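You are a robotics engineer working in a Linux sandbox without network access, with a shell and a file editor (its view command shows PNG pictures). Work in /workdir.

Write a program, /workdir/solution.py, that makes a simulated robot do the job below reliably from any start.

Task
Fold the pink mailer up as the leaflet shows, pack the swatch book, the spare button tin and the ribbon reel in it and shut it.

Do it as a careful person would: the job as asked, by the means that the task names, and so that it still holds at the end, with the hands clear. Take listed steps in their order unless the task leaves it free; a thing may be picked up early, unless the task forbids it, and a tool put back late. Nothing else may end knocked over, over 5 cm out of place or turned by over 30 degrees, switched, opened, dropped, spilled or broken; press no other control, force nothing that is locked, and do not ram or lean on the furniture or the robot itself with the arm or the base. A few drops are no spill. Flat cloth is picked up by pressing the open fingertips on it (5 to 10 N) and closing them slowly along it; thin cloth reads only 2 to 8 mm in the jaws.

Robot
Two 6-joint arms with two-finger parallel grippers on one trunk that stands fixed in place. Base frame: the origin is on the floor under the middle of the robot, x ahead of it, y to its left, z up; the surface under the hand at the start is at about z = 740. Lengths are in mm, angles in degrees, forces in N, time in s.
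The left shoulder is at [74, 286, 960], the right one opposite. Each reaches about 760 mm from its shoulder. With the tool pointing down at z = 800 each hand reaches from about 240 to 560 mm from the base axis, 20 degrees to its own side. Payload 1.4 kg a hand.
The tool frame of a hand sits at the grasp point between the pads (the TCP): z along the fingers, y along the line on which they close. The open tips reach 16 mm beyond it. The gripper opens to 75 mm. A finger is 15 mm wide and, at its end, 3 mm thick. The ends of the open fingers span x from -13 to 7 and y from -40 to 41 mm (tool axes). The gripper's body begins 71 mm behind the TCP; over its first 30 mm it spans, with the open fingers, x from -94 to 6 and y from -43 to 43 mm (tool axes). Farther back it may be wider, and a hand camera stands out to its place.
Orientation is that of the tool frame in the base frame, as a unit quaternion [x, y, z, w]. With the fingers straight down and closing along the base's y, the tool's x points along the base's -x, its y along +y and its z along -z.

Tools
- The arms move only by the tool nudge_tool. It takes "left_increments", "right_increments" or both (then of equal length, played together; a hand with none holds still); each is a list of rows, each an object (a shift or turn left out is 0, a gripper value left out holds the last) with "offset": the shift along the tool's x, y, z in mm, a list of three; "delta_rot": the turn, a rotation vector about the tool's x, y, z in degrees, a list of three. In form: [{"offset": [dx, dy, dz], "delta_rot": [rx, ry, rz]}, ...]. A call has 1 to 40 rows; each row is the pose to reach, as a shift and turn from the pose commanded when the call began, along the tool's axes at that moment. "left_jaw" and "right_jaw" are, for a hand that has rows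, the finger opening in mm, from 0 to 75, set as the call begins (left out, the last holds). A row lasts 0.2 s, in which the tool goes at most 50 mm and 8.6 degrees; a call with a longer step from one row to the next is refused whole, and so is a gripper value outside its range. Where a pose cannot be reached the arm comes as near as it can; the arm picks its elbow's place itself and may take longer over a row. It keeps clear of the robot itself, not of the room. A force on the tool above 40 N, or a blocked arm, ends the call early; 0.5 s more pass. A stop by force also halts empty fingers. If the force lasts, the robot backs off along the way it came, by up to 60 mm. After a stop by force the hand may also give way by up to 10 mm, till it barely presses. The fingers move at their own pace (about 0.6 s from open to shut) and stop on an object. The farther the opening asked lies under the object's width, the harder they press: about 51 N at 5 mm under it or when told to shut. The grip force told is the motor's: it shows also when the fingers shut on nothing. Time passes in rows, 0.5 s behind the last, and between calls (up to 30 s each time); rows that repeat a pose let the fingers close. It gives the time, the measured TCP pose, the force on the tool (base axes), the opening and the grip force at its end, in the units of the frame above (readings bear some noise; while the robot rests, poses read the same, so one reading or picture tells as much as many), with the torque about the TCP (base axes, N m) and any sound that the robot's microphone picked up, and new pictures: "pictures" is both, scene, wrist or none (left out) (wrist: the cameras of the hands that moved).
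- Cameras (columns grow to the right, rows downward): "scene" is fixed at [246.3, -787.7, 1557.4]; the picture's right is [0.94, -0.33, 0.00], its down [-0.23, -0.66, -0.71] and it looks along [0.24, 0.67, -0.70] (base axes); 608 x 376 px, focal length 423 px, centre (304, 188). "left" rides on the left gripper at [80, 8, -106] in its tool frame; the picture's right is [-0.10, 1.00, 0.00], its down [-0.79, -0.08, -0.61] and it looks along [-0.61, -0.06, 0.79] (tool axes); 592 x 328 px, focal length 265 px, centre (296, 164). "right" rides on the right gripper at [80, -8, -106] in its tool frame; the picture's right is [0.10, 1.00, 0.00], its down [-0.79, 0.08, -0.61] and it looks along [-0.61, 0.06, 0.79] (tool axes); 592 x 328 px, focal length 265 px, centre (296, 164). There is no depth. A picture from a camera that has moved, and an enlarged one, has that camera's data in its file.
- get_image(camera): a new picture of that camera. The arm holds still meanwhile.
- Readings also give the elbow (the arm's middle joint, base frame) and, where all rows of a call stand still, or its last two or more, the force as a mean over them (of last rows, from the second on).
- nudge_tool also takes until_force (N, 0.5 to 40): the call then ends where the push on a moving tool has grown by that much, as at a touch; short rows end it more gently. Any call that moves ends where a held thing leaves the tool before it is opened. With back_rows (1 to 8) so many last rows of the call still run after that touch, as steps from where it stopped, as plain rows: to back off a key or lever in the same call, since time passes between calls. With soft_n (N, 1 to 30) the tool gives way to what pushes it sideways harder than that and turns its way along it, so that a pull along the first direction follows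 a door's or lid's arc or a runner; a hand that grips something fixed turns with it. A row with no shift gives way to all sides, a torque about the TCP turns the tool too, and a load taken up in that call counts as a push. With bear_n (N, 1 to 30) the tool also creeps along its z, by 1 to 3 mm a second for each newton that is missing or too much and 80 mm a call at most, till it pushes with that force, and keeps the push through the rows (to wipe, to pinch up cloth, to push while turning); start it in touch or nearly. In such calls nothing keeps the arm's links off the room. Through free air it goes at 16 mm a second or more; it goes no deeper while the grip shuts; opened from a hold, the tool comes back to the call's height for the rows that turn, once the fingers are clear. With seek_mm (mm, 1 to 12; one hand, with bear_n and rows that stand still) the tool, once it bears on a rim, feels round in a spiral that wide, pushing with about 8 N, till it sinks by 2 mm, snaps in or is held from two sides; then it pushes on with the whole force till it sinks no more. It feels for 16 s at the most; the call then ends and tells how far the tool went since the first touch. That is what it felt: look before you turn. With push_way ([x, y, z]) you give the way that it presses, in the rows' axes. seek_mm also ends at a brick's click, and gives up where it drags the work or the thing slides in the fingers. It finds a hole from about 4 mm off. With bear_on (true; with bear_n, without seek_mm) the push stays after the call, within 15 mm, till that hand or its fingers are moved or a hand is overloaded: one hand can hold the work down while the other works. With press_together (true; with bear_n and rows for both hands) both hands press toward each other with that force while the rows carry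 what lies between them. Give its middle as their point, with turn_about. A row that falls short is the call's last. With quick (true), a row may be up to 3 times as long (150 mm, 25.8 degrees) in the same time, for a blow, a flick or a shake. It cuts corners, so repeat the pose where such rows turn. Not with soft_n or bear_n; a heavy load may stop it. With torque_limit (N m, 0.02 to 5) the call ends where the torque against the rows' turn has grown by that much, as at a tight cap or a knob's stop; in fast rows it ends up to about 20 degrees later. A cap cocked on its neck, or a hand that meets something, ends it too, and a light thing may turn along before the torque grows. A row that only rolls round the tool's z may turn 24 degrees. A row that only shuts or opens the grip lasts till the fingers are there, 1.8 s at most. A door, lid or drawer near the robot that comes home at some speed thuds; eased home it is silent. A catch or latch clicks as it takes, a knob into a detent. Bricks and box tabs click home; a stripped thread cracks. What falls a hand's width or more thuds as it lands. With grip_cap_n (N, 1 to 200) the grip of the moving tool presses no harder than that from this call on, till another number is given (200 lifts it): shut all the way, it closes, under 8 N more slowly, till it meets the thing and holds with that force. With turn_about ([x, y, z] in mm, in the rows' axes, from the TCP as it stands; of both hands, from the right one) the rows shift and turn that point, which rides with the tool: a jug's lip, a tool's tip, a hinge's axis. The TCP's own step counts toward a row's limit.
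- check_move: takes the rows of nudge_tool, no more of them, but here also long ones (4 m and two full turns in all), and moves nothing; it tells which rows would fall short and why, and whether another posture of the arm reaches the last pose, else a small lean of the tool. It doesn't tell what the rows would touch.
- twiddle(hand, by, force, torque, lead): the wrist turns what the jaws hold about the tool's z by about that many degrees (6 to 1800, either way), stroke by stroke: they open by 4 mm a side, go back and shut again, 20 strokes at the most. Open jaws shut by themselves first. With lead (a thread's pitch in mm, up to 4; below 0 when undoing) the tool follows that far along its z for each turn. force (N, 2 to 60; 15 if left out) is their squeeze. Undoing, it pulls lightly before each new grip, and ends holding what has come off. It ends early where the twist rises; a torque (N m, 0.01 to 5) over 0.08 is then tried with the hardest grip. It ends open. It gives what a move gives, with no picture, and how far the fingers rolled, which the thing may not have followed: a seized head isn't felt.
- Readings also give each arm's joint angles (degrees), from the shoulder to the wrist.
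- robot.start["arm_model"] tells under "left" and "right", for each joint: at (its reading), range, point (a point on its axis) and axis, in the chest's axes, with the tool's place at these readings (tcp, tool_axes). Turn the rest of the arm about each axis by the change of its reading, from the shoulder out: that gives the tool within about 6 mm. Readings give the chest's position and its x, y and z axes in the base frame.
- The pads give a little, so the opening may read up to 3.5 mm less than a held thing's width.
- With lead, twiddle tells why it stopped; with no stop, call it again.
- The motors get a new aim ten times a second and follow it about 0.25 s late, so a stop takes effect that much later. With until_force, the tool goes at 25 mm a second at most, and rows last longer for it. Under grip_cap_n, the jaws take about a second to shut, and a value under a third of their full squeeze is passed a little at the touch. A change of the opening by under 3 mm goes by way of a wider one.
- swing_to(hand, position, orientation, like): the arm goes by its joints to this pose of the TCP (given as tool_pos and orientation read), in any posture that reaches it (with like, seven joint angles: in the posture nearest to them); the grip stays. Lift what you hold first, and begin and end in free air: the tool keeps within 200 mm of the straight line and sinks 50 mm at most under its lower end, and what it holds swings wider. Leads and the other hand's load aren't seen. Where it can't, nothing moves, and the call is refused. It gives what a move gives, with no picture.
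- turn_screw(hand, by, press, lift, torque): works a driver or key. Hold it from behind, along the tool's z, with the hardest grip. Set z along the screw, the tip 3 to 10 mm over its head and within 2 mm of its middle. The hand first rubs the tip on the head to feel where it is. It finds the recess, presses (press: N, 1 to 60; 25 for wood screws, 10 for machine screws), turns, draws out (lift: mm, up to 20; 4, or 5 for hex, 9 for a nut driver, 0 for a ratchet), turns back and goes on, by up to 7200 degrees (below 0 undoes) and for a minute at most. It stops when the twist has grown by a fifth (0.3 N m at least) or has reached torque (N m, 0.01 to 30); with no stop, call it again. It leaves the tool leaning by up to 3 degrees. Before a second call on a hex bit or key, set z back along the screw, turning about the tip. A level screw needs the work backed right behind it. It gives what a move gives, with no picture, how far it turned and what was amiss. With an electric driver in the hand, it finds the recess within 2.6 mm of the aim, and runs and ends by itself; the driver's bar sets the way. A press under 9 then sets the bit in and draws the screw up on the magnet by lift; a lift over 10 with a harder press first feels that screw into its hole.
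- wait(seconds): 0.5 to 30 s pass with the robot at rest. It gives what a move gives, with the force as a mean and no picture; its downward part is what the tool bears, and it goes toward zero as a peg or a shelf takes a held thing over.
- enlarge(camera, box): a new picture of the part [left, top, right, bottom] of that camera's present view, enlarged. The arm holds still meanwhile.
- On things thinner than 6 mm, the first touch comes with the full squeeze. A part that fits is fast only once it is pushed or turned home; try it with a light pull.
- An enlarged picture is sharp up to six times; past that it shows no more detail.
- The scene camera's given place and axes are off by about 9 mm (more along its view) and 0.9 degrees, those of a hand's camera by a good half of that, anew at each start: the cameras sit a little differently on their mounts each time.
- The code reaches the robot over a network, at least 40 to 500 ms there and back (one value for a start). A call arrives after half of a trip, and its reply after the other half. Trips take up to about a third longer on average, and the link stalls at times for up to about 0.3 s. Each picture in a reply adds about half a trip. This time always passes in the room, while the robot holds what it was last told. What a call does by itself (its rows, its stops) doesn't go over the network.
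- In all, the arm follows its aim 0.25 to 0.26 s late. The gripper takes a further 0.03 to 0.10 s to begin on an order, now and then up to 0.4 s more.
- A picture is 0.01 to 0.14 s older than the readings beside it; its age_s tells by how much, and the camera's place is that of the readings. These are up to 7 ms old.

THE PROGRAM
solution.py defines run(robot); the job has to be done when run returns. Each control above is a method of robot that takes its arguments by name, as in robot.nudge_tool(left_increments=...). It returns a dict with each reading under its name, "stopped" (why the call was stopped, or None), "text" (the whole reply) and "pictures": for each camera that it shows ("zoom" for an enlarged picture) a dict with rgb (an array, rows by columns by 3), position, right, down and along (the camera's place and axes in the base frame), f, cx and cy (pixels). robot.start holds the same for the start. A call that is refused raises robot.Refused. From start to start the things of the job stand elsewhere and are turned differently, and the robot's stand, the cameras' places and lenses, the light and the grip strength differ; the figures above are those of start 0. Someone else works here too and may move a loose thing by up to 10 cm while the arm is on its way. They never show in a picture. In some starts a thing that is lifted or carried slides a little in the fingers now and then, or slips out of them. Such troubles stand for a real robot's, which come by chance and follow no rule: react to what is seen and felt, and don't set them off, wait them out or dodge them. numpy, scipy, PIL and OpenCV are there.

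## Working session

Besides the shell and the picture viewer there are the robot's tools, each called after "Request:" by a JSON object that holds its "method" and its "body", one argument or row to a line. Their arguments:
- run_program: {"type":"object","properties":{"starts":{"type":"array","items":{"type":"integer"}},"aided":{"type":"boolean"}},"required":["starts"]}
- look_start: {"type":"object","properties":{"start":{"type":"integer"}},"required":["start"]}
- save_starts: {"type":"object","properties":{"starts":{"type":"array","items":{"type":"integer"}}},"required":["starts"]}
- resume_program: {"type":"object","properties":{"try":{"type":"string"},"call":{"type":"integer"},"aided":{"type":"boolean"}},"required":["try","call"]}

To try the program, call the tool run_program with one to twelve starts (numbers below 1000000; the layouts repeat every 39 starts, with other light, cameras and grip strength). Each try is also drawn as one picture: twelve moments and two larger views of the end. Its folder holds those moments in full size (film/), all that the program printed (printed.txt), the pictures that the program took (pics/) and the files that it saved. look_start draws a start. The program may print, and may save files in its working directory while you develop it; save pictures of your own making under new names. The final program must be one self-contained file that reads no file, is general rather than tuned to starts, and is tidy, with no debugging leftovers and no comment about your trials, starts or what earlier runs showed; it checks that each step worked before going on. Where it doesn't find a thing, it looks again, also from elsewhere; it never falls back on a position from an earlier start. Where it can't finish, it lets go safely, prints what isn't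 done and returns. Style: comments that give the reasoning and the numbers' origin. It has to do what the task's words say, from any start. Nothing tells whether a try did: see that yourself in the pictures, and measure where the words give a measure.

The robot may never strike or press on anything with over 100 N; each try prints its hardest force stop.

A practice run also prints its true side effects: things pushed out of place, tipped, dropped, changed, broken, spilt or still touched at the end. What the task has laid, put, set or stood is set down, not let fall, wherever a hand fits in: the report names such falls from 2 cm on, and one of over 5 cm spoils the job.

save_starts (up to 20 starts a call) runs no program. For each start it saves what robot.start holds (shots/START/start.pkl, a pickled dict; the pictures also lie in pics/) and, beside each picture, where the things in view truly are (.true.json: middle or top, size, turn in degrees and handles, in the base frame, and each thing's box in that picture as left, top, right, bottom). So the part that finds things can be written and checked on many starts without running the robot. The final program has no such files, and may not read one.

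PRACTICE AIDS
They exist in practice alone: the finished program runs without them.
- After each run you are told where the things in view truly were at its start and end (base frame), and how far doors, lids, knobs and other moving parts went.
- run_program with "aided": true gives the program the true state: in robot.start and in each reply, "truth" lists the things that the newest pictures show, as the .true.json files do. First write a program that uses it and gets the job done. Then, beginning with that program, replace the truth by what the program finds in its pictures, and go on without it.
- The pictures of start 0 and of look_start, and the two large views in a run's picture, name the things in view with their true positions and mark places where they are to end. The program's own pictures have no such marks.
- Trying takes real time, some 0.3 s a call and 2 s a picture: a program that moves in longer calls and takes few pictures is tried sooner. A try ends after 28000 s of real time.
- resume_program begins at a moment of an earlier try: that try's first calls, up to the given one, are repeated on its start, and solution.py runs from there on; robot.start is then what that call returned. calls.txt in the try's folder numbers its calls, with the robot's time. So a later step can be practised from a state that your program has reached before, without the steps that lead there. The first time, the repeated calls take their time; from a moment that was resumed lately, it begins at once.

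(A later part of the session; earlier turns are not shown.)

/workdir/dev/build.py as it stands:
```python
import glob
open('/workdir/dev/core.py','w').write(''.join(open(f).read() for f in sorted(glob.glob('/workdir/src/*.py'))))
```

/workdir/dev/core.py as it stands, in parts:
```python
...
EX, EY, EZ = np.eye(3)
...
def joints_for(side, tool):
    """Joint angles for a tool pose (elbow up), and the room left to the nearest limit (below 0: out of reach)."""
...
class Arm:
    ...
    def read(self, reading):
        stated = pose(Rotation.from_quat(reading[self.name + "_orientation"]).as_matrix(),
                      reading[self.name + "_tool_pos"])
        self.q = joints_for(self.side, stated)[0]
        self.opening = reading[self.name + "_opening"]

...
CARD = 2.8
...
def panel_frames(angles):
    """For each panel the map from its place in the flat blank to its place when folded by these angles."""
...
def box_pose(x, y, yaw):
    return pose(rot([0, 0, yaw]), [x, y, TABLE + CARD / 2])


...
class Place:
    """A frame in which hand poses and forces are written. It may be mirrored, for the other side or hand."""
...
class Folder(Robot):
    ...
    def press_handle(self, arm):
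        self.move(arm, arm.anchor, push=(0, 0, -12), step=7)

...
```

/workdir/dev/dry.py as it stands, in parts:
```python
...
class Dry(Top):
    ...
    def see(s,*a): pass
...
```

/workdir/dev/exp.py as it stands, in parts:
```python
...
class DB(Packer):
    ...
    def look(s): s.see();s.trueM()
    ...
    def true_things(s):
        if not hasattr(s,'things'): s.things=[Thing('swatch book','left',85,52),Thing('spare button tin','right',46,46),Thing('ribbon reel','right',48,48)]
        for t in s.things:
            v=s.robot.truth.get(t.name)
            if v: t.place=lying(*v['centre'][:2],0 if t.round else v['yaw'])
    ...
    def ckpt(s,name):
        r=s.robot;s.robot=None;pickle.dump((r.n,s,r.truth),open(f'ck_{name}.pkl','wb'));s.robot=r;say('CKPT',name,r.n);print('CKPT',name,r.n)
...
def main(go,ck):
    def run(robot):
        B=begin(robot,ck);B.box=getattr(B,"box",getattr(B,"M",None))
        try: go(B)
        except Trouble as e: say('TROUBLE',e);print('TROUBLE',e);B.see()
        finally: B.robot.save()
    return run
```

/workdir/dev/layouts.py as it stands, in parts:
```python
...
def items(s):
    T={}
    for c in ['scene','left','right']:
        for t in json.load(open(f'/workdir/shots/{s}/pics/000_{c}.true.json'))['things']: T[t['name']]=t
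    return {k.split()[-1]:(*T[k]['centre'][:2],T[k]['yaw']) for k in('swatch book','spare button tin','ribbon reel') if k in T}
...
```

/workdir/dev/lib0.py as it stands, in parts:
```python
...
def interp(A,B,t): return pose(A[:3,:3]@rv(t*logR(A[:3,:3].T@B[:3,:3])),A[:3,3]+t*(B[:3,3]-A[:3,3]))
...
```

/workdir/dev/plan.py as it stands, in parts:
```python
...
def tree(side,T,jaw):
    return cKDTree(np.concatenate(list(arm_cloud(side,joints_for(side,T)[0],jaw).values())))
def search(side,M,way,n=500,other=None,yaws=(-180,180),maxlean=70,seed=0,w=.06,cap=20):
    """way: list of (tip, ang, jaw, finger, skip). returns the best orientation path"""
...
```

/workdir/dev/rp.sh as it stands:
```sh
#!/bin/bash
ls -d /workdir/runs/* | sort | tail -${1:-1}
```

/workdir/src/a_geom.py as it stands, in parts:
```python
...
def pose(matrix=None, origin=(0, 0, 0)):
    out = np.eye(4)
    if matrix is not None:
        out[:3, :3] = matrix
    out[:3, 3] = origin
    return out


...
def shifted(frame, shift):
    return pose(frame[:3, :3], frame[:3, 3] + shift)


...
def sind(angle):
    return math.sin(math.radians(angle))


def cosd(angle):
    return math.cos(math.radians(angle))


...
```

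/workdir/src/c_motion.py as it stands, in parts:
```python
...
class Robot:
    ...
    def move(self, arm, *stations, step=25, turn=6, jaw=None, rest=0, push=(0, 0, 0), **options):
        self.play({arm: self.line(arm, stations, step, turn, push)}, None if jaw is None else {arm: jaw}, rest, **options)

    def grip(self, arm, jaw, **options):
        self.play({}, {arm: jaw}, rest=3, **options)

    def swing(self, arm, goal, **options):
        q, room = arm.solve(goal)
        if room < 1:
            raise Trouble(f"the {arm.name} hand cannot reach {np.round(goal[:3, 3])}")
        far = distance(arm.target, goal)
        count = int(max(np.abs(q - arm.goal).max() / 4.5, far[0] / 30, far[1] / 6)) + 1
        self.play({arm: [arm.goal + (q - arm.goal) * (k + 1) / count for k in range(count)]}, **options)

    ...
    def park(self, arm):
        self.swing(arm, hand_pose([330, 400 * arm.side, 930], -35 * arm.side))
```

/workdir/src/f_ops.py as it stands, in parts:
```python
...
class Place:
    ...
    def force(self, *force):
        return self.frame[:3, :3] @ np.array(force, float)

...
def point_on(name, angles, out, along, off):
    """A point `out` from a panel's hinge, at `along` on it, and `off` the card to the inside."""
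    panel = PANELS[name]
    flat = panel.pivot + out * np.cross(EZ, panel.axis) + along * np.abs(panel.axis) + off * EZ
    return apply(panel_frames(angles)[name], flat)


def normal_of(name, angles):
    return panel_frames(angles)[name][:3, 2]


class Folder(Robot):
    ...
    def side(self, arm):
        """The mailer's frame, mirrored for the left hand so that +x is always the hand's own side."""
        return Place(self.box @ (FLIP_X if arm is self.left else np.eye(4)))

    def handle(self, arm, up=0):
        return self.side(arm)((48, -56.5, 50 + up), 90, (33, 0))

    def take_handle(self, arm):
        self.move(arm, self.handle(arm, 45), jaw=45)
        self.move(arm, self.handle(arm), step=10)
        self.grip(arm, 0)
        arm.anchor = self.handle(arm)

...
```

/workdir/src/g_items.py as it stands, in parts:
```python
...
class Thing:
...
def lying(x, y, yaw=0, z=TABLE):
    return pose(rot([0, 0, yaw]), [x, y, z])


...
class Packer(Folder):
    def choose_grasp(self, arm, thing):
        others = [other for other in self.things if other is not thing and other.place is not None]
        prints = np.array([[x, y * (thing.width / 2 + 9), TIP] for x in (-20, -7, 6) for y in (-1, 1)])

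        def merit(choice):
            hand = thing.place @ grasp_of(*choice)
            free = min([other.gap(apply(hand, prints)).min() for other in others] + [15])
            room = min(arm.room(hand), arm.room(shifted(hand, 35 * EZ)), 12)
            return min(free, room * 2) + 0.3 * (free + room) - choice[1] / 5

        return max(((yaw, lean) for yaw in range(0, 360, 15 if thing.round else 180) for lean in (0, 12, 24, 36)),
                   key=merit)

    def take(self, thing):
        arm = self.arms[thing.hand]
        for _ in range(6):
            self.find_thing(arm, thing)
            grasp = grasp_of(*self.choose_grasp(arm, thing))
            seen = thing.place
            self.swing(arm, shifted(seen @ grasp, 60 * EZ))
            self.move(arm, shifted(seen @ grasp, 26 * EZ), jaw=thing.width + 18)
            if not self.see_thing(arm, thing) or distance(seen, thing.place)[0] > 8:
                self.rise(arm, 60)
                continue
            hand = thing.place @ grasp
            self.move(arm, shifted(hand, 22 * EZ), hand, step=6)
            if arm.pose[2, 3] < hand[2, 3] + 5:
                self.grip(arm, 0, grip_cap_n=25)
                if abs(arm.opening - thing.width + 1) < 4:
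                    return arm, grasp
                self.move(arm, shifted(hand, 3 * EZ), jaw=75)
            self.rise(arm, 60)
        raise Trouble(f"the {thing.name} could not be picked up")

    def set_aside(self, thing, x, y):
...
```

```bash
cd /workdir; cat dev/viz.py dev/plan.py dev/show.py dev/lg.sh; ls runs/057*; ls runs/057*/* | head -40
```

```text
"""offline shapes, clearances, drawing"""
from core import *
from scipy.spatial import ConvexHull,cKDTree
def box(x,y,z): return np.array([[a,b,c] for a in x for b in y for c in z],float)
def cyl(p,q,r,r2=None,n=12):
    p,q=np.array(p,float),np.array(q,float);d=unit(q-p);u=unit(np.cross(d,EX if abs(d[0])<.8 else EY));v=np.cross(d,u);t=np.linspace(0,2*np.pi,n,endpoint=False)[:,None]
    c=np.cos(t)*u+np.sin(t)*v;return np.r_[p+r*c,q+(r2 or r)*c]
def hand_parts(side,jaw):
    P={}
    for s in(1,-1):
        j=jaw/2
        a=[[x,s*(j+t*k),z] for z,x0,t in((16,-6.5,2.2),(-14,-33,7.5)) for x in(x0,6) for k in(0,1)]
        b=[[x,s*(j+t*k),z] for z,x0,t in((-14,-33,7.5),(-64,-77,22),(-71,-80,22)) for x in(x0,6) for k in(0,1)]
        P['tip%+d'%s]=np.array(a);P['fin%+d'%s]=np.array(b)
    P['rail']=box((-88,0),(-43,43),(-71,-90))
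    P['body']=cyl((-44,0,-85),(-44,0,-135),36)
    P['knuckle']=box((-75,-12),(-32,32),(-135,-196))
    X=camera_mount(side,np.zeros(35));P['cam']=apply(X,box((-14,14),(-14,14),(-26,2)))
    P['stalk']=cyl((-10,0,-106),apply(X,[0,0,-12]),6,n=6)
    return P
def arm_parts(side,q,jaw,errors=None):
    T,at,ax=chain(side,q);C=np.eye(4) if errors is None else true_pose(side,q,errors)@inverse(T)
    P={k:apply(C@T,v) for k,v in hand_parts(side,jaw).items()}
    P['wristlink']=apply(C,cyl(at[3],at[4],30));P['wristmotor']=apply(C,cyl(at[3]-35*ax[3],at[3]+35*ax[3],33))
    P['kmotor']=apply(C,cyl(at[4]-25*ax[4],at[4]+90*ax[4]*-side*-1,32))
    fd=rot([0,0,-side*q[0]])@rot([0,q[1]+q[2]-90,0])
    P['fore']=cyl(at[2]+60*fd[:,2],at[3],32);P['elbow']=cyl(at[2]-40*ax[2],at[2]+40*ax[2],45);P['upper']=cyl(at[1],at[2],36)
    return P
def surface(v,step=6):
    h=ConvexHull(v,qhull_options='QJ');out=[v]
    for t in h.simplices:
        a,b,c=v[t];n=int(max(np.linalg.norm(a-b),np.linalg.norm(a-c),np.linalg.norm(c-b))/step)+1
        i,j=np.mgrid[0:n+1,0:n+1];m=i+j<=n;out.append(a+(b-a)*i[m][:,None]/n+(c-a)*j[m][:,None]/n)
    p=np.concatenate(out);_,k=np.unique(np.round(p/(step*.7)),axis=0,return_index=True);return np.r_[v,p[k]]
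_c={}
def arm_cloud(side,q,jaw):
    key=(side,round(jaw))
    if key not in _c: _c[key]={k:surface(v,3 if k[:3] in('tip','fin') else 7) for k,v in hand_parts(side,jaw).items()}
    T,at,ax=chain(side,q);P={k:apply(T,v) for k,v in _c[key].items()}
    def tube(p,q_,r,n): 
        c=cyl(p,q_,r);return np.concatenate([c[:12]+(c[12:]-c[:12])*t for t in np.linspace(0,1,n)])
    fd=rot([0,0,-side*q[0]])@rot([0,q[1]+q[2]-90,0])
    P['wristlink']=np.r_[tube(at[3],at[4],30,6),tube(at[3]-35*ax[3],at[3]+35*ax[3],33,5),tube(at[4]-25*ax[4],at[4]+90*ax[4]*side,32,7)]
    P['fore']=tube(at[2]+60*fd[:,2],at[3],32,18)
    return P
def poly_dist(poly,p):
    a=poly[:,None];e=np.roll(poly,-1,0)[:,None]-a;d=p[None,:,:2]-a
    t=np.clip((d*e).sum(-1)/(e*e).sum(-1),0,1);o=np.linalg.norm(d-t[...,None]*e,axis=-1).min(0)
    b=a+e;ins=(((a[...,1]>p[:,1])!=(b[...,1]>p[:,1]))&(p[:,0]<e[...,0]*(p[:,1]-a[...,1])/(e[...,1]+1e-12)+a[...,0])).sum(0)%2==1
    return np.hypot(np.where(ins,0,o),p[:,2])-CARD/2
def clear(cloud,M,ang,skip=(),lim=15):
    """{(part,panel):gap} below lim"""
    F=panel_frames(ang);out={}
    for k,p in cloud.items():
        z=p[:,2].min()-TABLE
        if z<lim and not k.startswith('tip'): out[k,'table']=z
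        for n,pan in PANELS.items():
            if k.startswith('tip') and any(n.startswith(s) for s in skip): continue
            l=apply(inverse(M@F[n]),p);l=l[abs(l[:,2])<lim+2]
            if len(l):
                d=poly_dist(pan.outline,l).min()
                if d<lim: out[k,n]=d
    return out
def apart(a,b):
    t=cKDTree(np.concatenate(list(b.values())));r={k:t.query(v)[0].min() for k,v in a.items()};k=min(r,key=r.get);return r[k],k
def mailer_parts(M,ang):
    F=panel_frames(ang);return {n:apply(M@F[n],np.c_[p.outline,np.zeros(len(p.outline))]) for n,p in PANELS.items()}
def draw(arms,M,ang,view=(-60,30),centre=None,size=(420,320),scale=.6,label=''):
    """z-buffered orthographic view; view=(azimuth of the eye, elevation)"""
    az,el=view;e=np.array([cosd(el)*cosd(az),cosd(el)*sind(az),sind(el)]);r=unit(np.cross(EZ,e));u=np.cross(e,r)
    c=M[:3,3]+[0,0,90] if centre is None else np.array(centre);W,H=size
    im=np.full((H,W,3),235,'u1');zb=np.full((H,W),-1e9);Y,X=np.mgrid[0:H,0:W]
    def face(v,col,edge=False):
        p=np.c_[(v-c)@r*scale+W/2,H/2-(v-c)@u*scale,(v-c)@e];m=np.zeros((H,W),'u1');pp=np.round(p[:,:2]*8).astype('i4');cv2.fillPoly(m,[pp],1,shift=3)
        n=np.cross(v-v.mean(0),np.roll(v,-1,0)-v.mean(0)).sum(0);n/=np.linalg.norm(n)+1e-9
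        if edge: cv2.polylines(m,[pp],True,2,shift=3)
        k=np.nonzero(m)
        if not len(k[0]): return
        A=np.linalg.lstsq(np.c_[p[:,:2],np.ones(len(p))],p[:,2],rcond=None)[0];z=np.clip(A[0]*k[1]+A[1]*k[0]+A[2],p[:,2].min(),p[:,2].max());ok=z>zb[k]
        k=(k[0][ok],k[1][ok]);zb[k]=z[ok];im[k]=np.array(col)*(.55+.45*abs(n@unit(e+.6*u+.3*r)))*np.where(m[k]==2,.5,1)[:,None]
    face(np.array([[185,-600,739],[850,-600,739],[850,650,739],[185,650,739.]]),(215,185,140))
    for n,v in mailer_parts(M,ang).items(): face(v,(245,150,175),True)
    for side,q,jaw in arms:
        for k,v in arm_parts(side,q,jaw).items():
            for t in ConvexHull(v,qhull_options='QJ').simplices: face(v[t],(110,130,200) if side>0 else (110,180,120))
    cv2.putText(im,label,(3,13),0,.45,(0,0,0));return im
def sheet(ims,cols=4,out='/workdir/dev/a.png'):
    ims=ims+[ims[0]*0]*(-len(ims)%cols);cv2.imwrite(out,np.vstack([np.hstack(ims[i:i+cols]) for i in range(0,len(ims),cols)])[...,::-1])
from viz import *
np.set_printoptions(precision=1,suppress=True,linewidth=200)
def W(M,tip,yaw=0,lean=(0,0),finger=(0,0)): return M@hand_pose(tip,yaw+90,lean,finger)
def room_gap(cl):
    """gap to platform and to the nearest leaflet"""
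    p=np.concatenate([v for k,v in cl.items() if k!='fore'])
    g=np.hypot(np.maximum(p[:,0]-150,0),np.maximum(p[:,2]-850,0)).min()
    d=np.maximum(((510-p[:,0])*.85+(p[:,2]-740)*.53),p[:,1]+20)
    return g,d.min()
def score(side,T,M,ang,jaw=0,skip=(),other=None,full=False,cap=20):
    q,room=joints_for(side,T)
    if room<3 and not full: return room-50
    cl=arm_cloud(side,q,jaw)
    c=clear(cl,M,ang,skip,cap)
    # fingers near the tip may be close to card by design
    c={k:(v*2.5 if k[0].startswith('fin') else v*4+8 if k[0].startswith('tip') else v) for k,v in c.items()}
    g,l=room_gap(cl);c['body','']=g-25;c['leaflet','']=l;c['room','']=room*1.5
    if other is not None: c['other','']=other.query(np.concatenate(list(cl.values()))[::3],distance_upper_bound=60)[0].min()
    if full: return q,{f'{k[0]}/{k[1]}':int(v) for k,v in sorted(c.items(),key=lambda t:t[1])[:4] if v<cap+10}
    return min(cap,min(c.values()))
def tree(side,T,jaw):
    return cKDTree(np.concatenate(list(arm_cloud(side,joints_for(side,T)[0],jaw).values())))
def search(side,M,way,n=500,other=None,yaws=(-180,180),maxlean=70,seed=0,w=.06,cap=20):
    """way: list of (tip, ang, jaw, finger, skip). returns the best orientation path"""
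    rng=np.random.default_rng(seed)
    O=np.c_[rng.uniform(*yaws,n*3),rng.uniform(-maxlean,maxlean,(n*3,2))];O=O[np.hypot(O[:,1],O[:,2])<maxlean][:n]
    f=lambda i,o:score(side,W(M,way[i][0],o[0],o[1:],way[i][3]),M,way[i][1],way[i][2],way[i][4],other,cap=cap)
    cand=[]
    for i in range(len(way)):
        s=np.array([f(i,o) for o in O]);k=np.argsort(-s)[:40];cand.append((O[k],s[k]))
    dist=lambda a,b:np.linalg.norm(a[:,None]-b[None],axis=-1)
    def dp(cand):
        cost=-cand[0][1];back=[]
        for (a,_),(b,s) in zip(cand,cand[1:]):
            t=cost[:,None]+w*dist(a,b)+.002*dist(a,b)**2;back.append(t.argmin(0));cost=t.min(0)-s+3*np.maximum(0,8-s)
        k=[cost.argmin()]
        for b in back[::-1]: k.append(b[k[-1]])
        return [cand[i][0][j] for i,j in enumerate(k[::-1])]
    for sd in(14,9,5):
        best=dp(cand);new=[]
        for i in range(len(way)):
            nb=best[max(0,i-1):i+2];o=np.r_[nb,[np.mean(nb,0)],best[i]+rng.normal(0,sd,(30,3)),np.mean(nb,0)+rng.normal(0,sd,(15,3))].round();new.append((o,np.array([f(i,x) for x in o])))
        cand=new
    best=dp(cand)
    for i,o in enumerate(best): print(i,np.round(way[i][0]),o,score(side,W(M,way[i][0],o[0],o[1:],way[i][3]),M,way[i][1],way[i][2],way[i][4],other,True)[1])
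    return best
def on(name,ang,r,along,off):
    """point on a panel: r from its hinge, `along` the hinge (blank coordinate), off along its inner normal"""
    p=PANELS[name];out=np.cross(EZ,p.axis);pt=p.pivot+r*out+abs(p.axis)*along+off*EZ
    return apply(panel_frames(ang)[name],pt)
if __name__=='__main__':
    for yaw,lean,xs in((0,(0,0),(230,)),(0,(-30,0),(350,320)),(0,(-45,0),(350,320)),(90,(-30,0),(290,260)),(90,(-45,0),(320,290)),(90,(-60,0),(380,350)),(-45,(-30,-30),(320,290))):
        print(yaw,lean,[round(room_gap(arm_cloud(-1,joints_for(-1,hand_pose([x,0,760],yaw,lean))[0],0))[0]) for x in xs])
def chk(side,M,tip,o,ang,jaw=0,skip=(),other=None,finger=(0,0)):
    q,c=score(side,W(M,tip,o[0],o[1:],finger),M,ang,jaw,skip,other,True);print(np.round(tip),o,c);return (side,q,jaw)
# show.py run idx:cam ... -> dev/a.png
import sys,pickle,glob
from PIL import Image,ImageDraw
def grid(ims,names,out,cols=3,scale=1):
    w=int(max(i.width for i in ims)*scale);h=int(max(i.height for i in ims)*scale)
    W=Image.new('RGB',(w*min(cols,len(ims)),h*((len(ims)+cols-1)//cols)))
    for i,(im,f) in enumerate(zip(ims,names)):
        im=im.resize((int(im.width*scale),int(im.height*scale)),Image.LANCZOS)
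        ImageDraw.Draw(im).text((3,3),f,fill=(255,255,0))
        W.paste(im,(w*(i%cols),h*(i//cols)))
    W.save(out)
def rundir(r): return sorted(glob.glob(f'/workdir/runs/{int(r):03d}_*'))[-1] if r!='l' else sorted(glob.glob('/workdir/runs/*'),key=lambda f:int(f.split('/')[-1].split('_')[0]))[-1]
if __name__=='__main__':
    a=sys.argv[1:];cols=3;sc=1
    while a[0].startswith('-'):
        if a[0]=='-c': cols=int(a[1])
        if a[0]=='-s': sc=float(a[1])
        a=a[2:]
    L=pickle.load(open(rundir(a[0])+'/log.pkl','rb'))
    ims=[];names=[]
    L=L if isinstance(L,dict) else dict(enumerate(L))
    sel=a[1:] or [str(i) for i in list(L)[1:]]
    for x in sel:
        i,_,c=x.partition(':')
        rng=range(int(i.split('-')[0]),int(i.split('-')[-1])+1)
        for i in rng:
          if i in L:
            for k,p in (L[i].get('pictures') or {}).items():
                if k.startswith(c): ims.append(Image.fromarray(p['rgb']));names.append(f'{i} {k}')
    grid(ims,names,'/workdir/dev/a.png',cols,sc); print(names)
#!/bin/sh
# last log: SEE lines with n preceding
f=$(sh /workdir/dev/rp.sh)/log.txt
if [ "$1" = a ]; then cut -c1-150 $f; else grep -B${1:-1} -v '^\[' $f | grep -v '^--' | cut -c1-150; fi
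calls.txt
ck_swap2.pkl
ck_tray.pkl
film
film.png
log.pkl
log.txt
pics
printed.txt
solution.py
runs/057_start16/calls.txt
runs/057_start16/ck_swap2.pkl
runs/057_start16/ck_tray.pkl
runs/057_start16/film.png
runs/057_start16/log.pkl
runs/057_start16/log.txt
runs/057_start16/printed.txt
runs/057_start16/solution.py

runs/057_start16/film:
00_365s.png
01_389s.png
02_415s.png
03_438s.png
04_463s.png
05_490s.png
06_490s.png
07_518s.png
08_547s.png
09_577s.png
10_607s.png
11_622s.png

runs/057_start16/pics:
251_zoom.json
251_zoom.png
260_zoom.json
260_zoom.png
265_zoom.json
265_zoom.png
274_zoom.json
274_zoom.png
277_zoom.json
277_zoom.png
278_zoom.json
278_zoom.png
281_zoom.json
281_zoom.png
283_zoom.json
283_zoom.png
```

```bash
cd /workdir; python3 dev/show.py 57 300-307; sh dev/lg.sh 1 | tail -12; ls start0 start0/pics; ls *.png dev/*.png 2>/dev/null
```

```text
['303 zoom', '307 zoom']
   SEE 292: box 374 0 742 -90.0 0 RbackE=89 Router=89 Rtop=93 Rinner=44
[293] r 79,-28,37 off -0,-6,-6 F 0.9,-0.3,0.6 o33 
   SEE 294: box 374 0 742 -90.0 0 RfrontE=91 Rtop=94 Rinner=56
[295] r 83,-28,34 off 0,-6,-6 F 0.7,-0.2,0.3 o24 
   SEE 296: box 374 0 742 -90.0 0 RfrontE=90 RbackE=90 Rinner=67
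[297] r 85,-28,35 off -2,-6,-3 F 0.7,0.9,-2.2 o17 
   SEE 298: box 374 0 742 -90.0 0 RbackE=91 Router=90 Rtop=78 Rinner=91
[302] r 90,-28,31 off -1,-5,5 F -0.7,1.7,-10.4 o9  click, click
   SEE 303: box 374 -1 741 -90.0 0 RbackE=90 Rtop=80 Rinner=100
[306] r 89,-22,105 off -1,0,-0 F -0.3,0.0,-0.1 o24 
   SEE 307: box 374 -1 742 -90.0 0 Rinner=99
CKPT tray 307
start0:
pics

start0/pics:
000_left.json
000_left.png
000_right.json
000_right.png
000_scene.json
000_scene.png
dev/a.png
dev/rect.png
dev/sheet0.png
dev/sheet18.png
dev/sheet27.png
dev/sheet36.png
dev/sheet9.png
```

View /workdir/runs/057_start16/film.png

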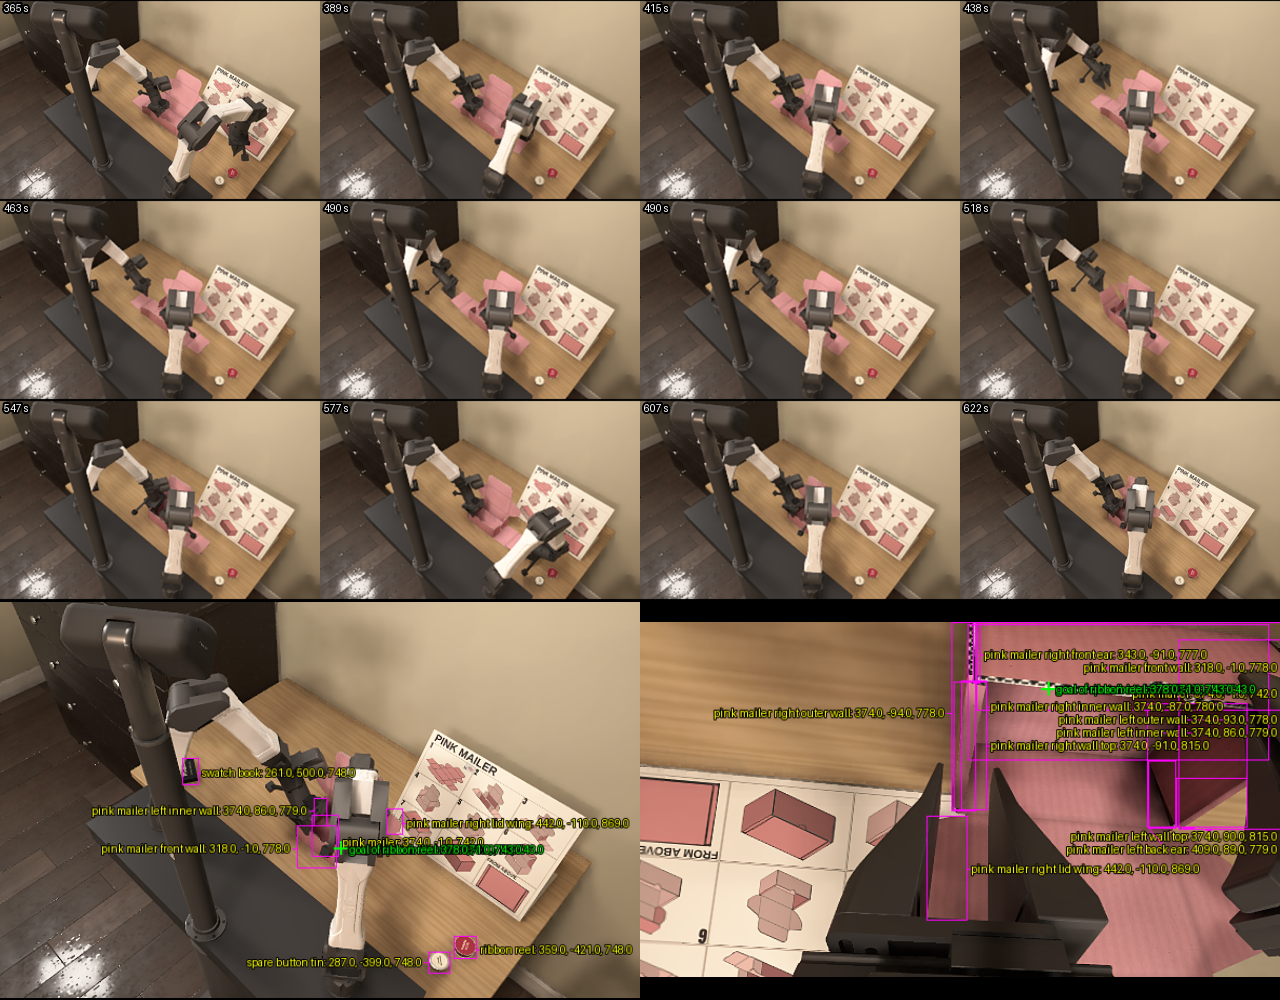

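```bash
cd /workdir; cat dev/harness.py; ls runs | head -8; ls runs/001*/pics | head -30; cat shots/16/pics/*scene*.true.json | head -c 2500
```

```text
"""dev harness: logging + checkpoints"""
import pickle,os,sys,glob,time
import numpy as np
from PIL import Image
np.set_printoptions(precision=1,suppress=True,linewidth=220)
def say(*a):
    with open('log.txt','a') as f: print(*a,file=f)
class Proxy:
    def __init__(s,robot,n=0):
        s._r=robot;s.start=robot.start;s.Refused=robot.Refused;s.n=n;s.log={n:robot.start};s.truth={};s._take(robot.start);s.hook=None
    def _take(s,r):
        for x in r.get('truth') or []: s.truth[x['name'].replace('pink mailer','').strip()]=dict(x,n=s.n)
    def __getattr__(s,name):
        if name.startswith('_'): raise AttributeError(name)
        def f(**k):
            r=getattr(s._r,name)(**k);s.n+=1;s.log[s.n]=dict(r,tool=name);s._take(r)
            return r
        return f
    def save(s): pickle.dump(s.log,open('log.pkl','wb'))
003_start4
004_start33
005_start6
006_start6
007_start1
007_start20
008_start6
009_start15
{"time_s": 0.0, "things": [{"name": "pink mailer", "centre": [399.0, 109.0, 741.0], "size": [186.0, 113.0, 3.0], "yaw": -14.0, "tilt": 0, "foot_top_z": [740.0, 743.0], "box": [260, 190, 303, 230]}, {"name": "swatch book", "centre": [300.0, 452.0, 748.0], "size": [85.0, 52.0, 16.0], "yaw": 52.0, "tilt": 0, "foot_top_z": [740.0, 756.0], "box": [188, 150, 206, 174]}, {"name": "pink mailer inside", "top": [400.0, 113.0, 743.0], "size": [142.0, 86.0], "yaw": -14.0}, {"name": "spare button tin", "centre": [408.0, -145.0, 748.0], "size": [46.0, 46.0, 16.0], "yaw": -2.0, "tilt": 0, "foot_top_z": [740.0, 756.0], "box": [358, 242, 375, 259]}, {"name": "ribbon reel", "centre": [335.0, -71.0, 748.0], "size": [48.0, 48.0, 16.0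], "yaw": -163.0, "tilt": 0, "foot_top_z": [740.0, 756.0]}, {"name": "pink mailer left front ear", "centre": [264.0, 49.0, 741.0], "handles": [[247.0, 57.0, 741.0]], "moves": "turns", "axis": [0.25, 0.97, 0.0], "pivot": [288.0, 40.0, 741.0], "now": -0.0, "shut_open": [90.0, 0.0], "box": [266, 231, 294, 252]}, {"name": "pink mailer front wall", "centre": [376.0, 19.0, 741.0], "moves": "turns", "axis": [-0.97, 0.25, 0.0], "pivot": [385.0, 55.0, 741.0], "now": 0.0, "shut_open": [90.0, 0.0], "box": [280, 219, 311, 248]}, {"name": "pink mailer left back ear", "centre": [309.0, 226.0, 741.0], "handles": [[290.0, 227.0, 741.0]], "moves": "turns", "axis": [0.25, 0.97, 0.0], "pivot": [334.0, 222.0, 741.0], "now": 0.0, "shut_open": [90.0, 0.0], "box": [237, 188, 260, 210]}, {"name": "pink mailer left lid wing", "centre": [338.0, 314.0, 741.0], "handles": [[313.0, 332.0, 741.0]], "moves": "turns", "axis": [0.25, 0.97, 0.0], "pivot": [364.0, 307.0, 741.0], "now": 0.0, "shut_open": [90.0, 0.0], "box": [221, 166, 251, 188]}, {"name": "pink mailer left outer wall", "centre": [273.0, 141.0, 741.0], "moves": "turns", "axis": [0.25, 0.97, 0.0], "pivot": [308.0, 132.0, 741.0], "now": -0.0, "shut_open": [90.0, 0.0], "box": [237, 204, 280, 242]}, {"name": "pink mailer left wall top", "centre": [234.0, 151.0, 741.0], "moves": "turns", "axis": [0.25, 0.97, 0.0], "pivot": [237.0, 150.0, 741.0], "now": 0.0, "shut_open": [90.0, 0.0], "box": [237, 215, 256, 242]}, {"name": "pink mailer back wall", "centre": [421.0, 200.0, 741.0], "moves": "turns", "axis": [0.97, -0.25, 0.0], "pivot": [412.0, 164.0, 741.0], "now": -0.0, "shut_open": [90.0, 0.0], "box": [249, 166, 298, 204]}, {"name": "pink mailer left inner wall", "centre": [196.0, 161.0, 741.0], "handles": [[168.0, 168.0, 7ls: cannot access 'runs/001*/pics':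 No such file or directory
```

```bash
cd /workdir; ls runs/003*/pics runs/004*/pics runs/005*/pics| head -40; python3 - <<'E'
import pickle
n,B,tr=None,None,None
import sys; sys.path.insert(0,'dev')
from exp import *
n,B,tr=pickle.load(open('runs/057_start16/ck_tray.pkl','rb'))
for k,v in tr.items(): print(k,{a:b for a,b in v.items() if a in('centre','now','shut_open','pivot','n','top','size')})
E
```

```text
runs/003_start4/pics:
000_left.json
000_left.png
000_right.json
000_right.png
000_scene.json
000_scene.png
001_zoom.json
001_zoom.png
002_zoom.json
002_zoom.png
003_zoom.json
003_zoom.png
004_zoom.json
004_zoom.png
005_zoom.json
005_zoom.png
006_zoom.json
006_zoom.png
007_zoom.json
007_zoom.png
008_zoom.json
008_zoom.png
009_zoom.json
009_zoom.png
010_zoom.json
010_zoom.png
012_zoom.json
012_zoom.png

runs/004_start33/pics:
000_left.json
000_left.png
000_right.json
000_right.png
000_scene.json
000_scene.png
002_left.json
002_left.png
002_right.json
 {'centre': [374.0, -1.0, 742.0], 'size': [186.0, 113.0, 3.0], 'n': 307}
swatch book {'centre': [261.0, 500.0, 748.0], 'size': [85.0, 52.0, 16.0], 'n': 307}
inside {'top': [378.0, -1.0, 743.0], 'size': [142.0, 86.0], 'n': 307}
spare button tin {'centre': [287.0, -399.0, 748.0], 'size': [46.0, 46.0, 16.0], 'n': 307}
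ribbon reel {'centre': [359.0, -421.0, 748.0], 'size': [48.0, 48.0, 16.0], 'n': 307}
left front ear {'centre': [343.0, 89.0, 777.0], 'pivot': [318.0, 89.0, 779.0], 'now': 89.5, 'shut_open': [90.0, 0.0], 'n': 307}
front wall {'centre': [318.0, -1.0, 778.0], 'pivot': [318.0, -1.0, 741.0], 'now': 90.1, 'shut_open': [90.0, 0.0], 'n': 307}
left back ear {'centre': [409.0, 89.0, 779.0], 'pivot': [434.0, 89.0, 779.0], 'now': 89.5, 'shut_open': [90.0, 0.0], 'n': 307}
left lid wing {'centre': [443.0, 109.0, 868.0], 'pivot': [444.0, 82.0, 867.0], 'now': 1.4, 'shut_open': [90.0, 0.0], 'n': 280}
left outer wall {'centre': [374.0, 93.0, 778.0], 'pivot': [374.0, 93.0, 742.0], 'now': 89.7, 'shut_open': [90.0, 0.0], 'n': 307}
left wall top {'centre': [374.0, 90.0, 815.0], 'pivot': [374.0, 93.0, 815.0], 'now': 82.9, 'shut_open': [90.0, 0.0], 'n': 307}
back wall {'centre': [434.0, 0.0, 778.0], 'pivot': [430.0, 0.0, 742.0], 'now': 83.5, 'shut_open': [90.0, 0.0], 'n': 281}
left inner wall {'centre': [374.0, 86.0, 779.0], 'pivot': [374.0, 86.0, 815.0], 'now': 96.5, 'shut_open': [90.0, 0.0], 'n': 307}
lid {'centre': [444.0, 0.0, 869.0], 'pivot': [438.0, 0.0, 814.0], 'now': 0.7, 'shut_open': [90.0, 0.0], 'n': 280}
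right front ear {'centre': [343.0, -91.0, 777.0], 'pivot': [318.0, -91.0, 779.0], 'now': 89.5, 'shut_open': [90.0, 0.0], 'n': 307}
tuck flap {'centre': [529.0, -3.0, 935.0], 'pivot': [514.0, -2.0, 905.0], 'now': -0.7, 'shut_open': [90.0, 0.0], 'n': 228}
leaflet {'centre': [606.0, -272.0, 873.0], 'size': [420.0, 193.0, 265.0], 'n': 97}
right lid wing {'centre': [442.0, -110.0, 869.0], 'pivot': [441.0, -83.0, 867.0], 'now': 0.0, 'shut_open': [90.0, 0.0], 'n': 307}
right back ear {'centre': [409.0, -91.0, 779.0], 'pivot': [434.0, -91.0, 779.0], 'now': 89.5, 'shut_open': [90.0, 0.0], 'n': 305}
right outer wall {'centre': [374.0, -94.0, 778.0], 'pivot': [374.0, -94.0, 742.0], 'now': 89.7, 'shut_open': [90.0, 0.0], 'n': 307}
right wall top {'centre': [374.0, -91.0, 815.0], 'pivot': [374.0, -94.0, 815.0], 'now': 80.3, 'shut_open': [90.0, 0.0], 'n': 307}
right inner wall {'centre': [374.0, -87.0, 780.0], 'pivot': [374.0, -88.0, 816.0], 'now': 99.1, 'shut_open': [90.0, 0.0], 'n': 307}
```

```bash
cd /workdir; python3 dev/show.py -s 0.5 -c 4 3 1-12
```

```text
Traceback (most recent call last):
  File "/workdir/dev/show.py", line 19, in <module>
    L=pickle.load(open(rundir(a[0])+'/log.pkl','rb'))
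                  ~~~~^^^^^^^^^^^^^^^^^^^^^^^^^^^^^^
FileNotFoundError: [Errno 2] No such file or directory: '/workdir/runs/003_start4/log.pkl'
```

View /workdir/dev/a.png

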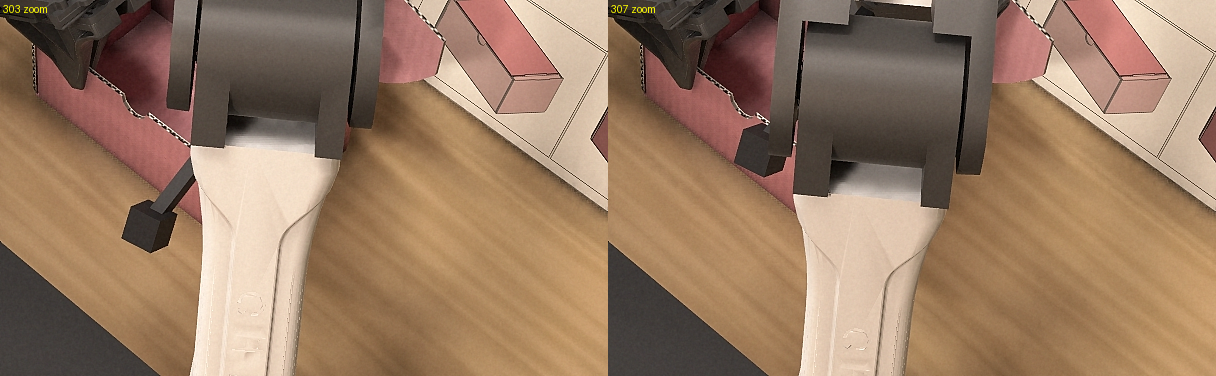

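```bash
cd /workdir
cat > dev/t1.py <<'E'
from plan import *
TR={'front':90,'back':83.5}
for e in 'RL': TR.update({'back ear '+e:90,'front ear '+e:90,'outer '+e:90,'top '+e:82,'inner '+e:98,'wing '+e:90})
def pinch(M,side,lid,tuck,r,x,beta,fin):
    """fin=+1: fin toward the tuck's tip"""
    ang={**TR,'lid':lid,'tuck':tuck};F=panel_frames(ang)['tuck'];s=-side
    z=np.array([-s*cosd(beta),sind(beta),0]);xx=-fin*np.array([s*sind(beta),cosd(beta),0]);R=np.c_[xx,np.cross(z,xx),z]
    tip=np.array([s*x,239.2+r,0]);return M@F@pose(R,tip-TIP*z),ang
if __name__=='__main__':
  path=[(0,0),(0,25),(0,50),(0,75),(0,103),(20,103),(40,103),(55,103),(70,100)]
  res=[]
  for bx,by,yaw in((378,0,-90),(378,80,-90),(378,0,-110),(378,60,-110),(378,60,-125),(400,100,-135),(378,0,-125)):
   for fin in(1,-1):
    for beta in(-10,0,10,20):
      M=box_pose(bx,by,yaw);Q=[];rm=[]
      for l,t in path:
        T,ang=pinch(M,-1,l,t,18 if fin>0 else 36,60,beta,fin);q,r=joints_for(-1,T);Q.append(q);rm.append(r)
      Q=np.array(Q);res.append((round(min(rm)),bx,by,yaw,fin,beta,abs(np.diff(Q,axis=0)).max().round(),Q[0].round(),Q[-1].round()))
  for r in sorted(res,key=lambda t:-t[0])[:14]: print(*r)
E
cd dev; python3 t1.py
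```

```text
-41 378 80 -90 -1 -10 19.0 [ 18.  38. 112. -30.  20. 158.] [  26.   66.  133. -129.   30.   34.]
-41 400 100 -135 1 20 31.0 [  38.   45.  148. -123.   86.    9.] [  60.   46.  146.  -83.   99. -159.]
-43 400 100 -135 1 10 29.0 [  37.   31.  151. -102.   83.    8.] [  62.   59.  142. -101.  104. -161.]
-45 378 0 -90 1 0 28.0 [  8.  35. 119. -64.   8.   7.] [  12.   71.  139. -120.   12. -163.]
-45 378 80 -90 1 0 28.0 [ 19.  37. 114. -61.  19.   7.] [  27.   70.  134. -113.   27. -163.]
-45 378 60 -110 1 0 28.0 [ 18.  24. 139. -73.  38.   7.] [  39.   74.  145. -129.   59. -163.]
-45 378 60 -125 1 0 28.0 [ 25.  16. 153. -79.  60.   7.] [  54.   75.  146. -131.   89. -163.]
-45 400 100 -135 1 0 28.0 [ 37.  18. 150. -78.  82.   7.] [  63.   70.  134. -114.  108. -163.]
-46 378 80 -90 1 -10 21.0 [ 20.  31. 106. -18.  21. -20.] [  30.   82.  124. -134.   34. -149.]
-46 378 60 -125 1 10 31.0 [  25.   31.  154. -106.   61.   12.] [  52.   63.  153. -117.   84. -164.]
-48 378 60 -125 1 20 37.0 [  25.   46.  151. -129.   65.   17.] [  50.   48.  158.  -97.   79. -166.]
-48 378 0 -125 1 10 33.0 [  12.   31.  158. -112.   49.   15.] [  41.   71.  161. -132.   73. -166.]
-49 378 80 -90 -1 20 207.0 [  23.   72.  100. -122.   32. -137.] [ 28.  30. 130. -28.  29. -21.]
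-49 400 100 -135 1 -10 29.0 [ 36.   9. 145. -54.  80.   5.] [  64.   79.  124. -124.  112. -167.]
```

```bash
cd /workdir/dev; cat > t2.py <<'E'
from t1 import *
M=box_pose(378,0,-90)
H=Place(M@FLIP_X)((48,-56.5,50),90,(33,0));ot=tree(1,H,3)
way=[]
for a in(-10,30,70,110,140,172):
    ang={**TR,'wing R':max(a,0),'wing L':0,'lid':8 if 0<a<90 else 0}
    way.append((on('wing R',{**ang,'wing R':a},54,190,-4),ang,0,(0,0),('wing R',)))
search(-1,M,way,n=300,other=ot,maxlean=75,w=.15)
E
time python3 t2.py
```

```text
0 [134.  85. 131.] [ 42.  20. -64.] {'fin-1/wing R': 21, 'fin+1/wing R': 26}
1 [131.  40. 132.] [ 42.  19. -63.] {'fin-1/wing R': 26}
2 [104.  14. 132.] [ 42.  19. -63.] {'fin-1/wing R': 25, 'fin+1/wing R': 26}
3 [ 67.  20. 139.] [ 42.  19. -63.] {}
4 [ 43.  34. 137.] [ 42.  19. -63.] {}
5 [ 29.  60. 134.] [ 42.  19. -63.] {'other/': 20}
real	0m24.967s
user	0m24.010s
sys	0m0.555s
```

```bash
cd /workdir/dev; cat > t2.py <<'E'
from t1 import *
M=box_pose(378,0,-90)
H=Place(M@FLIP_X)((48,-56.5,50),90,(33,0));ot=tree(1,H,3)
for yaw in(0,45,90,-45):
  print('yaw',yaw)
  for a,lean in((0,(55,0)),(30,(55,-10)),(70,(52,-22)),(110,(48,-32)),(140,(42,-42)),(172,(36,-48))):
    ang={**TR,'wing R':a,'wing L':0}
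    chk(-1,M,on('wing R',ang,54,190,-4),(yaw,*lean),ang,0,(),ot)
E
python3 t2.py
```

```text
yaw 0
[136.  76. 132.] (0, 55, 0) {'tip+1/wing R': 2, 'tip-1/wing R': 2, 'fin+1/wing R': 22}
[131.  48. 135.] (0, 55, -10) {'tip-1/wing R': 2, 'tip+1/wing R': 2, 'fin+1/wing R': 29}
[104.  23. 138.] (0, 52, -22) {'tip+1/wing R': 3, 'tip-1/wing R': 7}
[ 67.  20. 139.] (0, 48, -32) {'tip+1/wing R': 11, 'tip-1/wing R': 16}
[ 43.  34. 137.] (0, 42, -42) {'tip+1/wing R': 6, 'tip-1/wing R': 8}
[ 29.  60. 134.] (0, 36, -48) {'tip-1/wing R': 2, 'tip+1/wing R': 3, 'fin-1/wing R': 17, 'fin+1/wing R': 24}
yaw 45
[136.  76. 132.] (45, 55, 0) {'tip-1/wing R': 2, 'tip+1/wing R': 2, 'fin+1/wing R': 21, 'fin-1/wing R': 29}
[131.  48. 135.] (45, 55, -10) {'tip+1/wing R': 2, 'tip-1/wing R': 10, 'fin+1/wing R': 27}
[104.  23. 138.] (45, 52, -22) {'tip+1/wing R': 7, 'tip-1/wing R': 14}
[ 67.  20. 139.] (45, 48, -32) {'tip+1/wing R': 4, 'tip-1/wing R': 7}
[ 43.  34. 137.] (45, 42, -42) {'tip-1/wing R': 6, 'tip+1/wing R': 7}
[ 29.  60. 134.] (45, 36, -48) {'tip-1/wing R': 6, 'tip+1/wing R': 11}
yaw 90
[136.  76. 132.] (90, 55, 0) {'tip+1/wing R': 2, 'tip-1/wing R': 8, 'fin+1/wing R': 21, 'fin-1/wing R': 21}
[131.  48. 135.] (90, 55, -10) {'tip+1/wing R': 2, 'tip-1/wing R': 2, 'fin+1/wing R': 25, 'fin-1/wing R': 26}
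[104.  23. 138.] (90, 52, -22) {'tip+1/wing R': 2, 'tip-1/wing R': 3}
[ 67.  20. 139.] (90, 48, -32) {'tip-1/wing R': 3, 'tip+1/wing R': 4}
[ 43.  34. 137.] (90, 42, -42) {'tip-1/wing R': 8, 'tip+1/wing R': 12}
[ 29.  60. 134.] (90, 36, -48) {'tip-1/wing R': 9, 'tip+1/wing R': 14, 'other/': 23}
yaw -45
[136.  76. 132.] (-45, 55, 0) {'tip-1/wing R': 2, 'tip+1/wing R': 2, 'fin+1/wing R': 22, 'fin-1/wing R': 26}
[131.  48. 135.] (-45, 55, -10) {'tip+1/wing R': 2, 'tip-1/wing R': 2, 'fin+1/wing R': 28}
[104.  23. 138.] (-45, 52, -22) {'tip+1/wing R': 2, 'tip-1/wing R': 2}
[ 67.  20. 139.] (-45, 48, -32) {'tip+1/wing R': 6, 'tip-1/wing R': 10}
[ 43.  34. 137.] (-45, 42, -42) {'tip+1/wing R': 12, 'tip-1/wing R': 16}
[ 29.  60. 134.] (-45, 36, -48) {'tip+1/wing R': 2, 'tip-1/wing R': 4, 'fin+1/wing R': 19, 'fin-1/wing R': 24}
```

```bash
cd /workdir; python3 - <<'E'
s=open('src/g_items.py').read()
s=s.replace("def choose_grasp(self, arm, thing):","def choose_grasp(self, arm, thing, leans):").replace("for lean in (0, 12, 24, 36)),","for lean in leans),")
s=s.replace("def take(self, thing):","def take(self, thing, leans=(0, 12, 24, 36)):").replace("self.choose_grasp(arm, thing))","self.choose_grasp(arm, thing, leans))")
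s+='''
    def pack(self, thing, x, y, lean):
        arm, grasp = self.take(thing, (lean,))
        at = Place(self.box)

        def hand(height, x=x, y=y):
            return at((x, y, CARD / 2 + 3 + lean / 10 + height), 0, (0, -lean))

        self.move(arm, shifted(thing.place @ grasp, 24 * EZ), step=10)
        self.move(arm, hand(100, -170 * arm.side, -10), hand(100))
        self.move(arm, hand(15), step=15)
        self.move(arm, hand(0), step=5)
        self.grip(arm, thing.width + 8, grip_cap_n=200)
        self.move(arm, hand(110), step=15)
        self.see((0, 0, 0), 150)
        self.park(arm)
'''
open('src/g_items.py','w').write(s)
s=open('src/f_ops.py').read()
s+='''
    def drop_handle(self, arm):
        self.move(arm, arm.anchor, step=7)
        self.grip(arm, 45)
        self.move(arm, self.handle(arm, 45), self.side(arm)((130, -70, 130), 70, (35, 0)))

    def fold_wing(self, arm):
        at = self.side(arm)

        def nose(angle, force=0, out=54):
            angles = {"back": 83.5, "lid": np.interp(angle, [0, 20, 60, 100], [0, 10, 4, 0]), "wing R": angle}
            lean = np.interp(angle, [0, 70, 172], [55, 52, 36]), np.interp(angle, [0, 70, 172], [0, -22, -48])
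            return (at(point_on("wing R", angles, out, 190, -4), 45, lean),
                    force * at.force(*normal_of("wing R", angles)))

        self.move(arm, at((185, 20, 135), 45, (55, 0)), at((175, 90, 132), 45, (55, 0)), nose(-15), jaw=0)
        self.move(arm, nose(0, 1), nose(20, 3), nose(40, 3), step=7)
        self.see((60, 50, 100), 200)
        self.move(arm, *(nose(angle, 2) for angle in range(60, 161, 20)), nose(175, 2.5), step=8)
        self.see((60, 50, 100), 200)
        self.move(arm, *(nose(angle) for angle in (150, 120, 90, 65)), at((160, 0, 140), 45, (52, -22)), step=12)
        self.see((60, 50, 100), 200)
'''
open('src/f_ops.py','w').write(s)
E
python3 dev/build.py; cat > dev/t2.py <<'E'
from dry import *
from t1 import TR
D=Dry(box_pose(376,0,-90),{**TR,'wing R':0,'wing L':0});D.card=True
D.things=[Thing('book','left',85,52),Thing('tin','right',46,46),Thing('reel','right',48,48)]
for t,p in zip(D.things,((260,500,40),(290,-400),(360,-420))): t.place=lying(*p)
D.find_thing=lambda *a:None;D.see_thing=lambda *a:True
og=D.grip
for t,a in zip(D.things,((-34,0,20),(33,-26,14),(33,24,30))):
    def g(arm,jaw,**o): og(arm,jaw or t.width,**o)
    D.grip=g;print(t.name);D.pack(t,*a)
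D.grip=og
D.move(D.left,D.side(D.left)((110,-70,130),90,(33,0)));D.card=False;D.take_handle(D.left);D.card=True;D.only=('lid','tuck','outer R','top R','back','front')
D.fold_wing(D.right)
E
cd dev; python3 t2.py
```

```text
book
take:840 l room 7@[-500. -116.   64.]
take:841 l room -9@[-500. -116.   30.] q[-45.  12. 142.   7.  88.  -5.]
take:846 l room -10@[-500. -116.    4.] q[-45.  17. 143.  -0.  88.  -5.]
pack:874 l room -10@[-500. -116.   28.] q[-45.  12. 142.   6.  88.  -5.]
pack:875 l room -7@[-478. -109.   33.] q[-41.   9. 144.   7.  89.  -3.]
pack:881 l rail/tuck 5@[-129.   20.  132.] fin-1/tuck 12@[-129.   20.  132.]
tin
reel
pack:881 r rail/tuck 0@[132.  40. 130.] fin+1/tuck 6@[132.  40. 130.]
```

```bash
cd /workdir; python3 - <<'E'
s=open('src/g_items.py').read()
s=s.replace("""        self.move(arm, hand(110), step=15)
        self.see((0, 0, 0), 150)
""","""        self.move(arm, hand(100), step=15)
        self.move(arm, hand(100, -150 * arm.side, -50))
""").replace("""        self.park(arm)
""","""        self.park(arm)
        self.see((0, 0, 0), 150)
""")
open('src/g_items.py','w').write(s)
E
python3 dev/build.py; cat > solution.py <<'E'
import sys
sys.path.insert(0,'/workdir/dev')
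from exp import *
def go(B):
    right=B.right;left=B.left
    B.move(right,B.side(right)((170,-50,120),0,(20,-18)));B.park(right)
    B.drop_handle(left);B.park(left);B.look();B.true_things()
    book,tin,reel=B.things
    B.set_aside(book,340,450)
    B.pack(book,-34,0,20);B.pack(reel,33,24,30);B.pack(tin,33,-26,14)
    B.look();B.ckpt('packed')
    B.swing(left,B.side(left)((130,-70,130),90,(33,0)));B.take_handle(left);B.press_handle(left)
    B.swing(right,B.side(right)((220,-20,150),45,(45,0)))
    B.fold_wing(right)
run=main(go,(57,'tray'))
E
```

```text
(no output)
```

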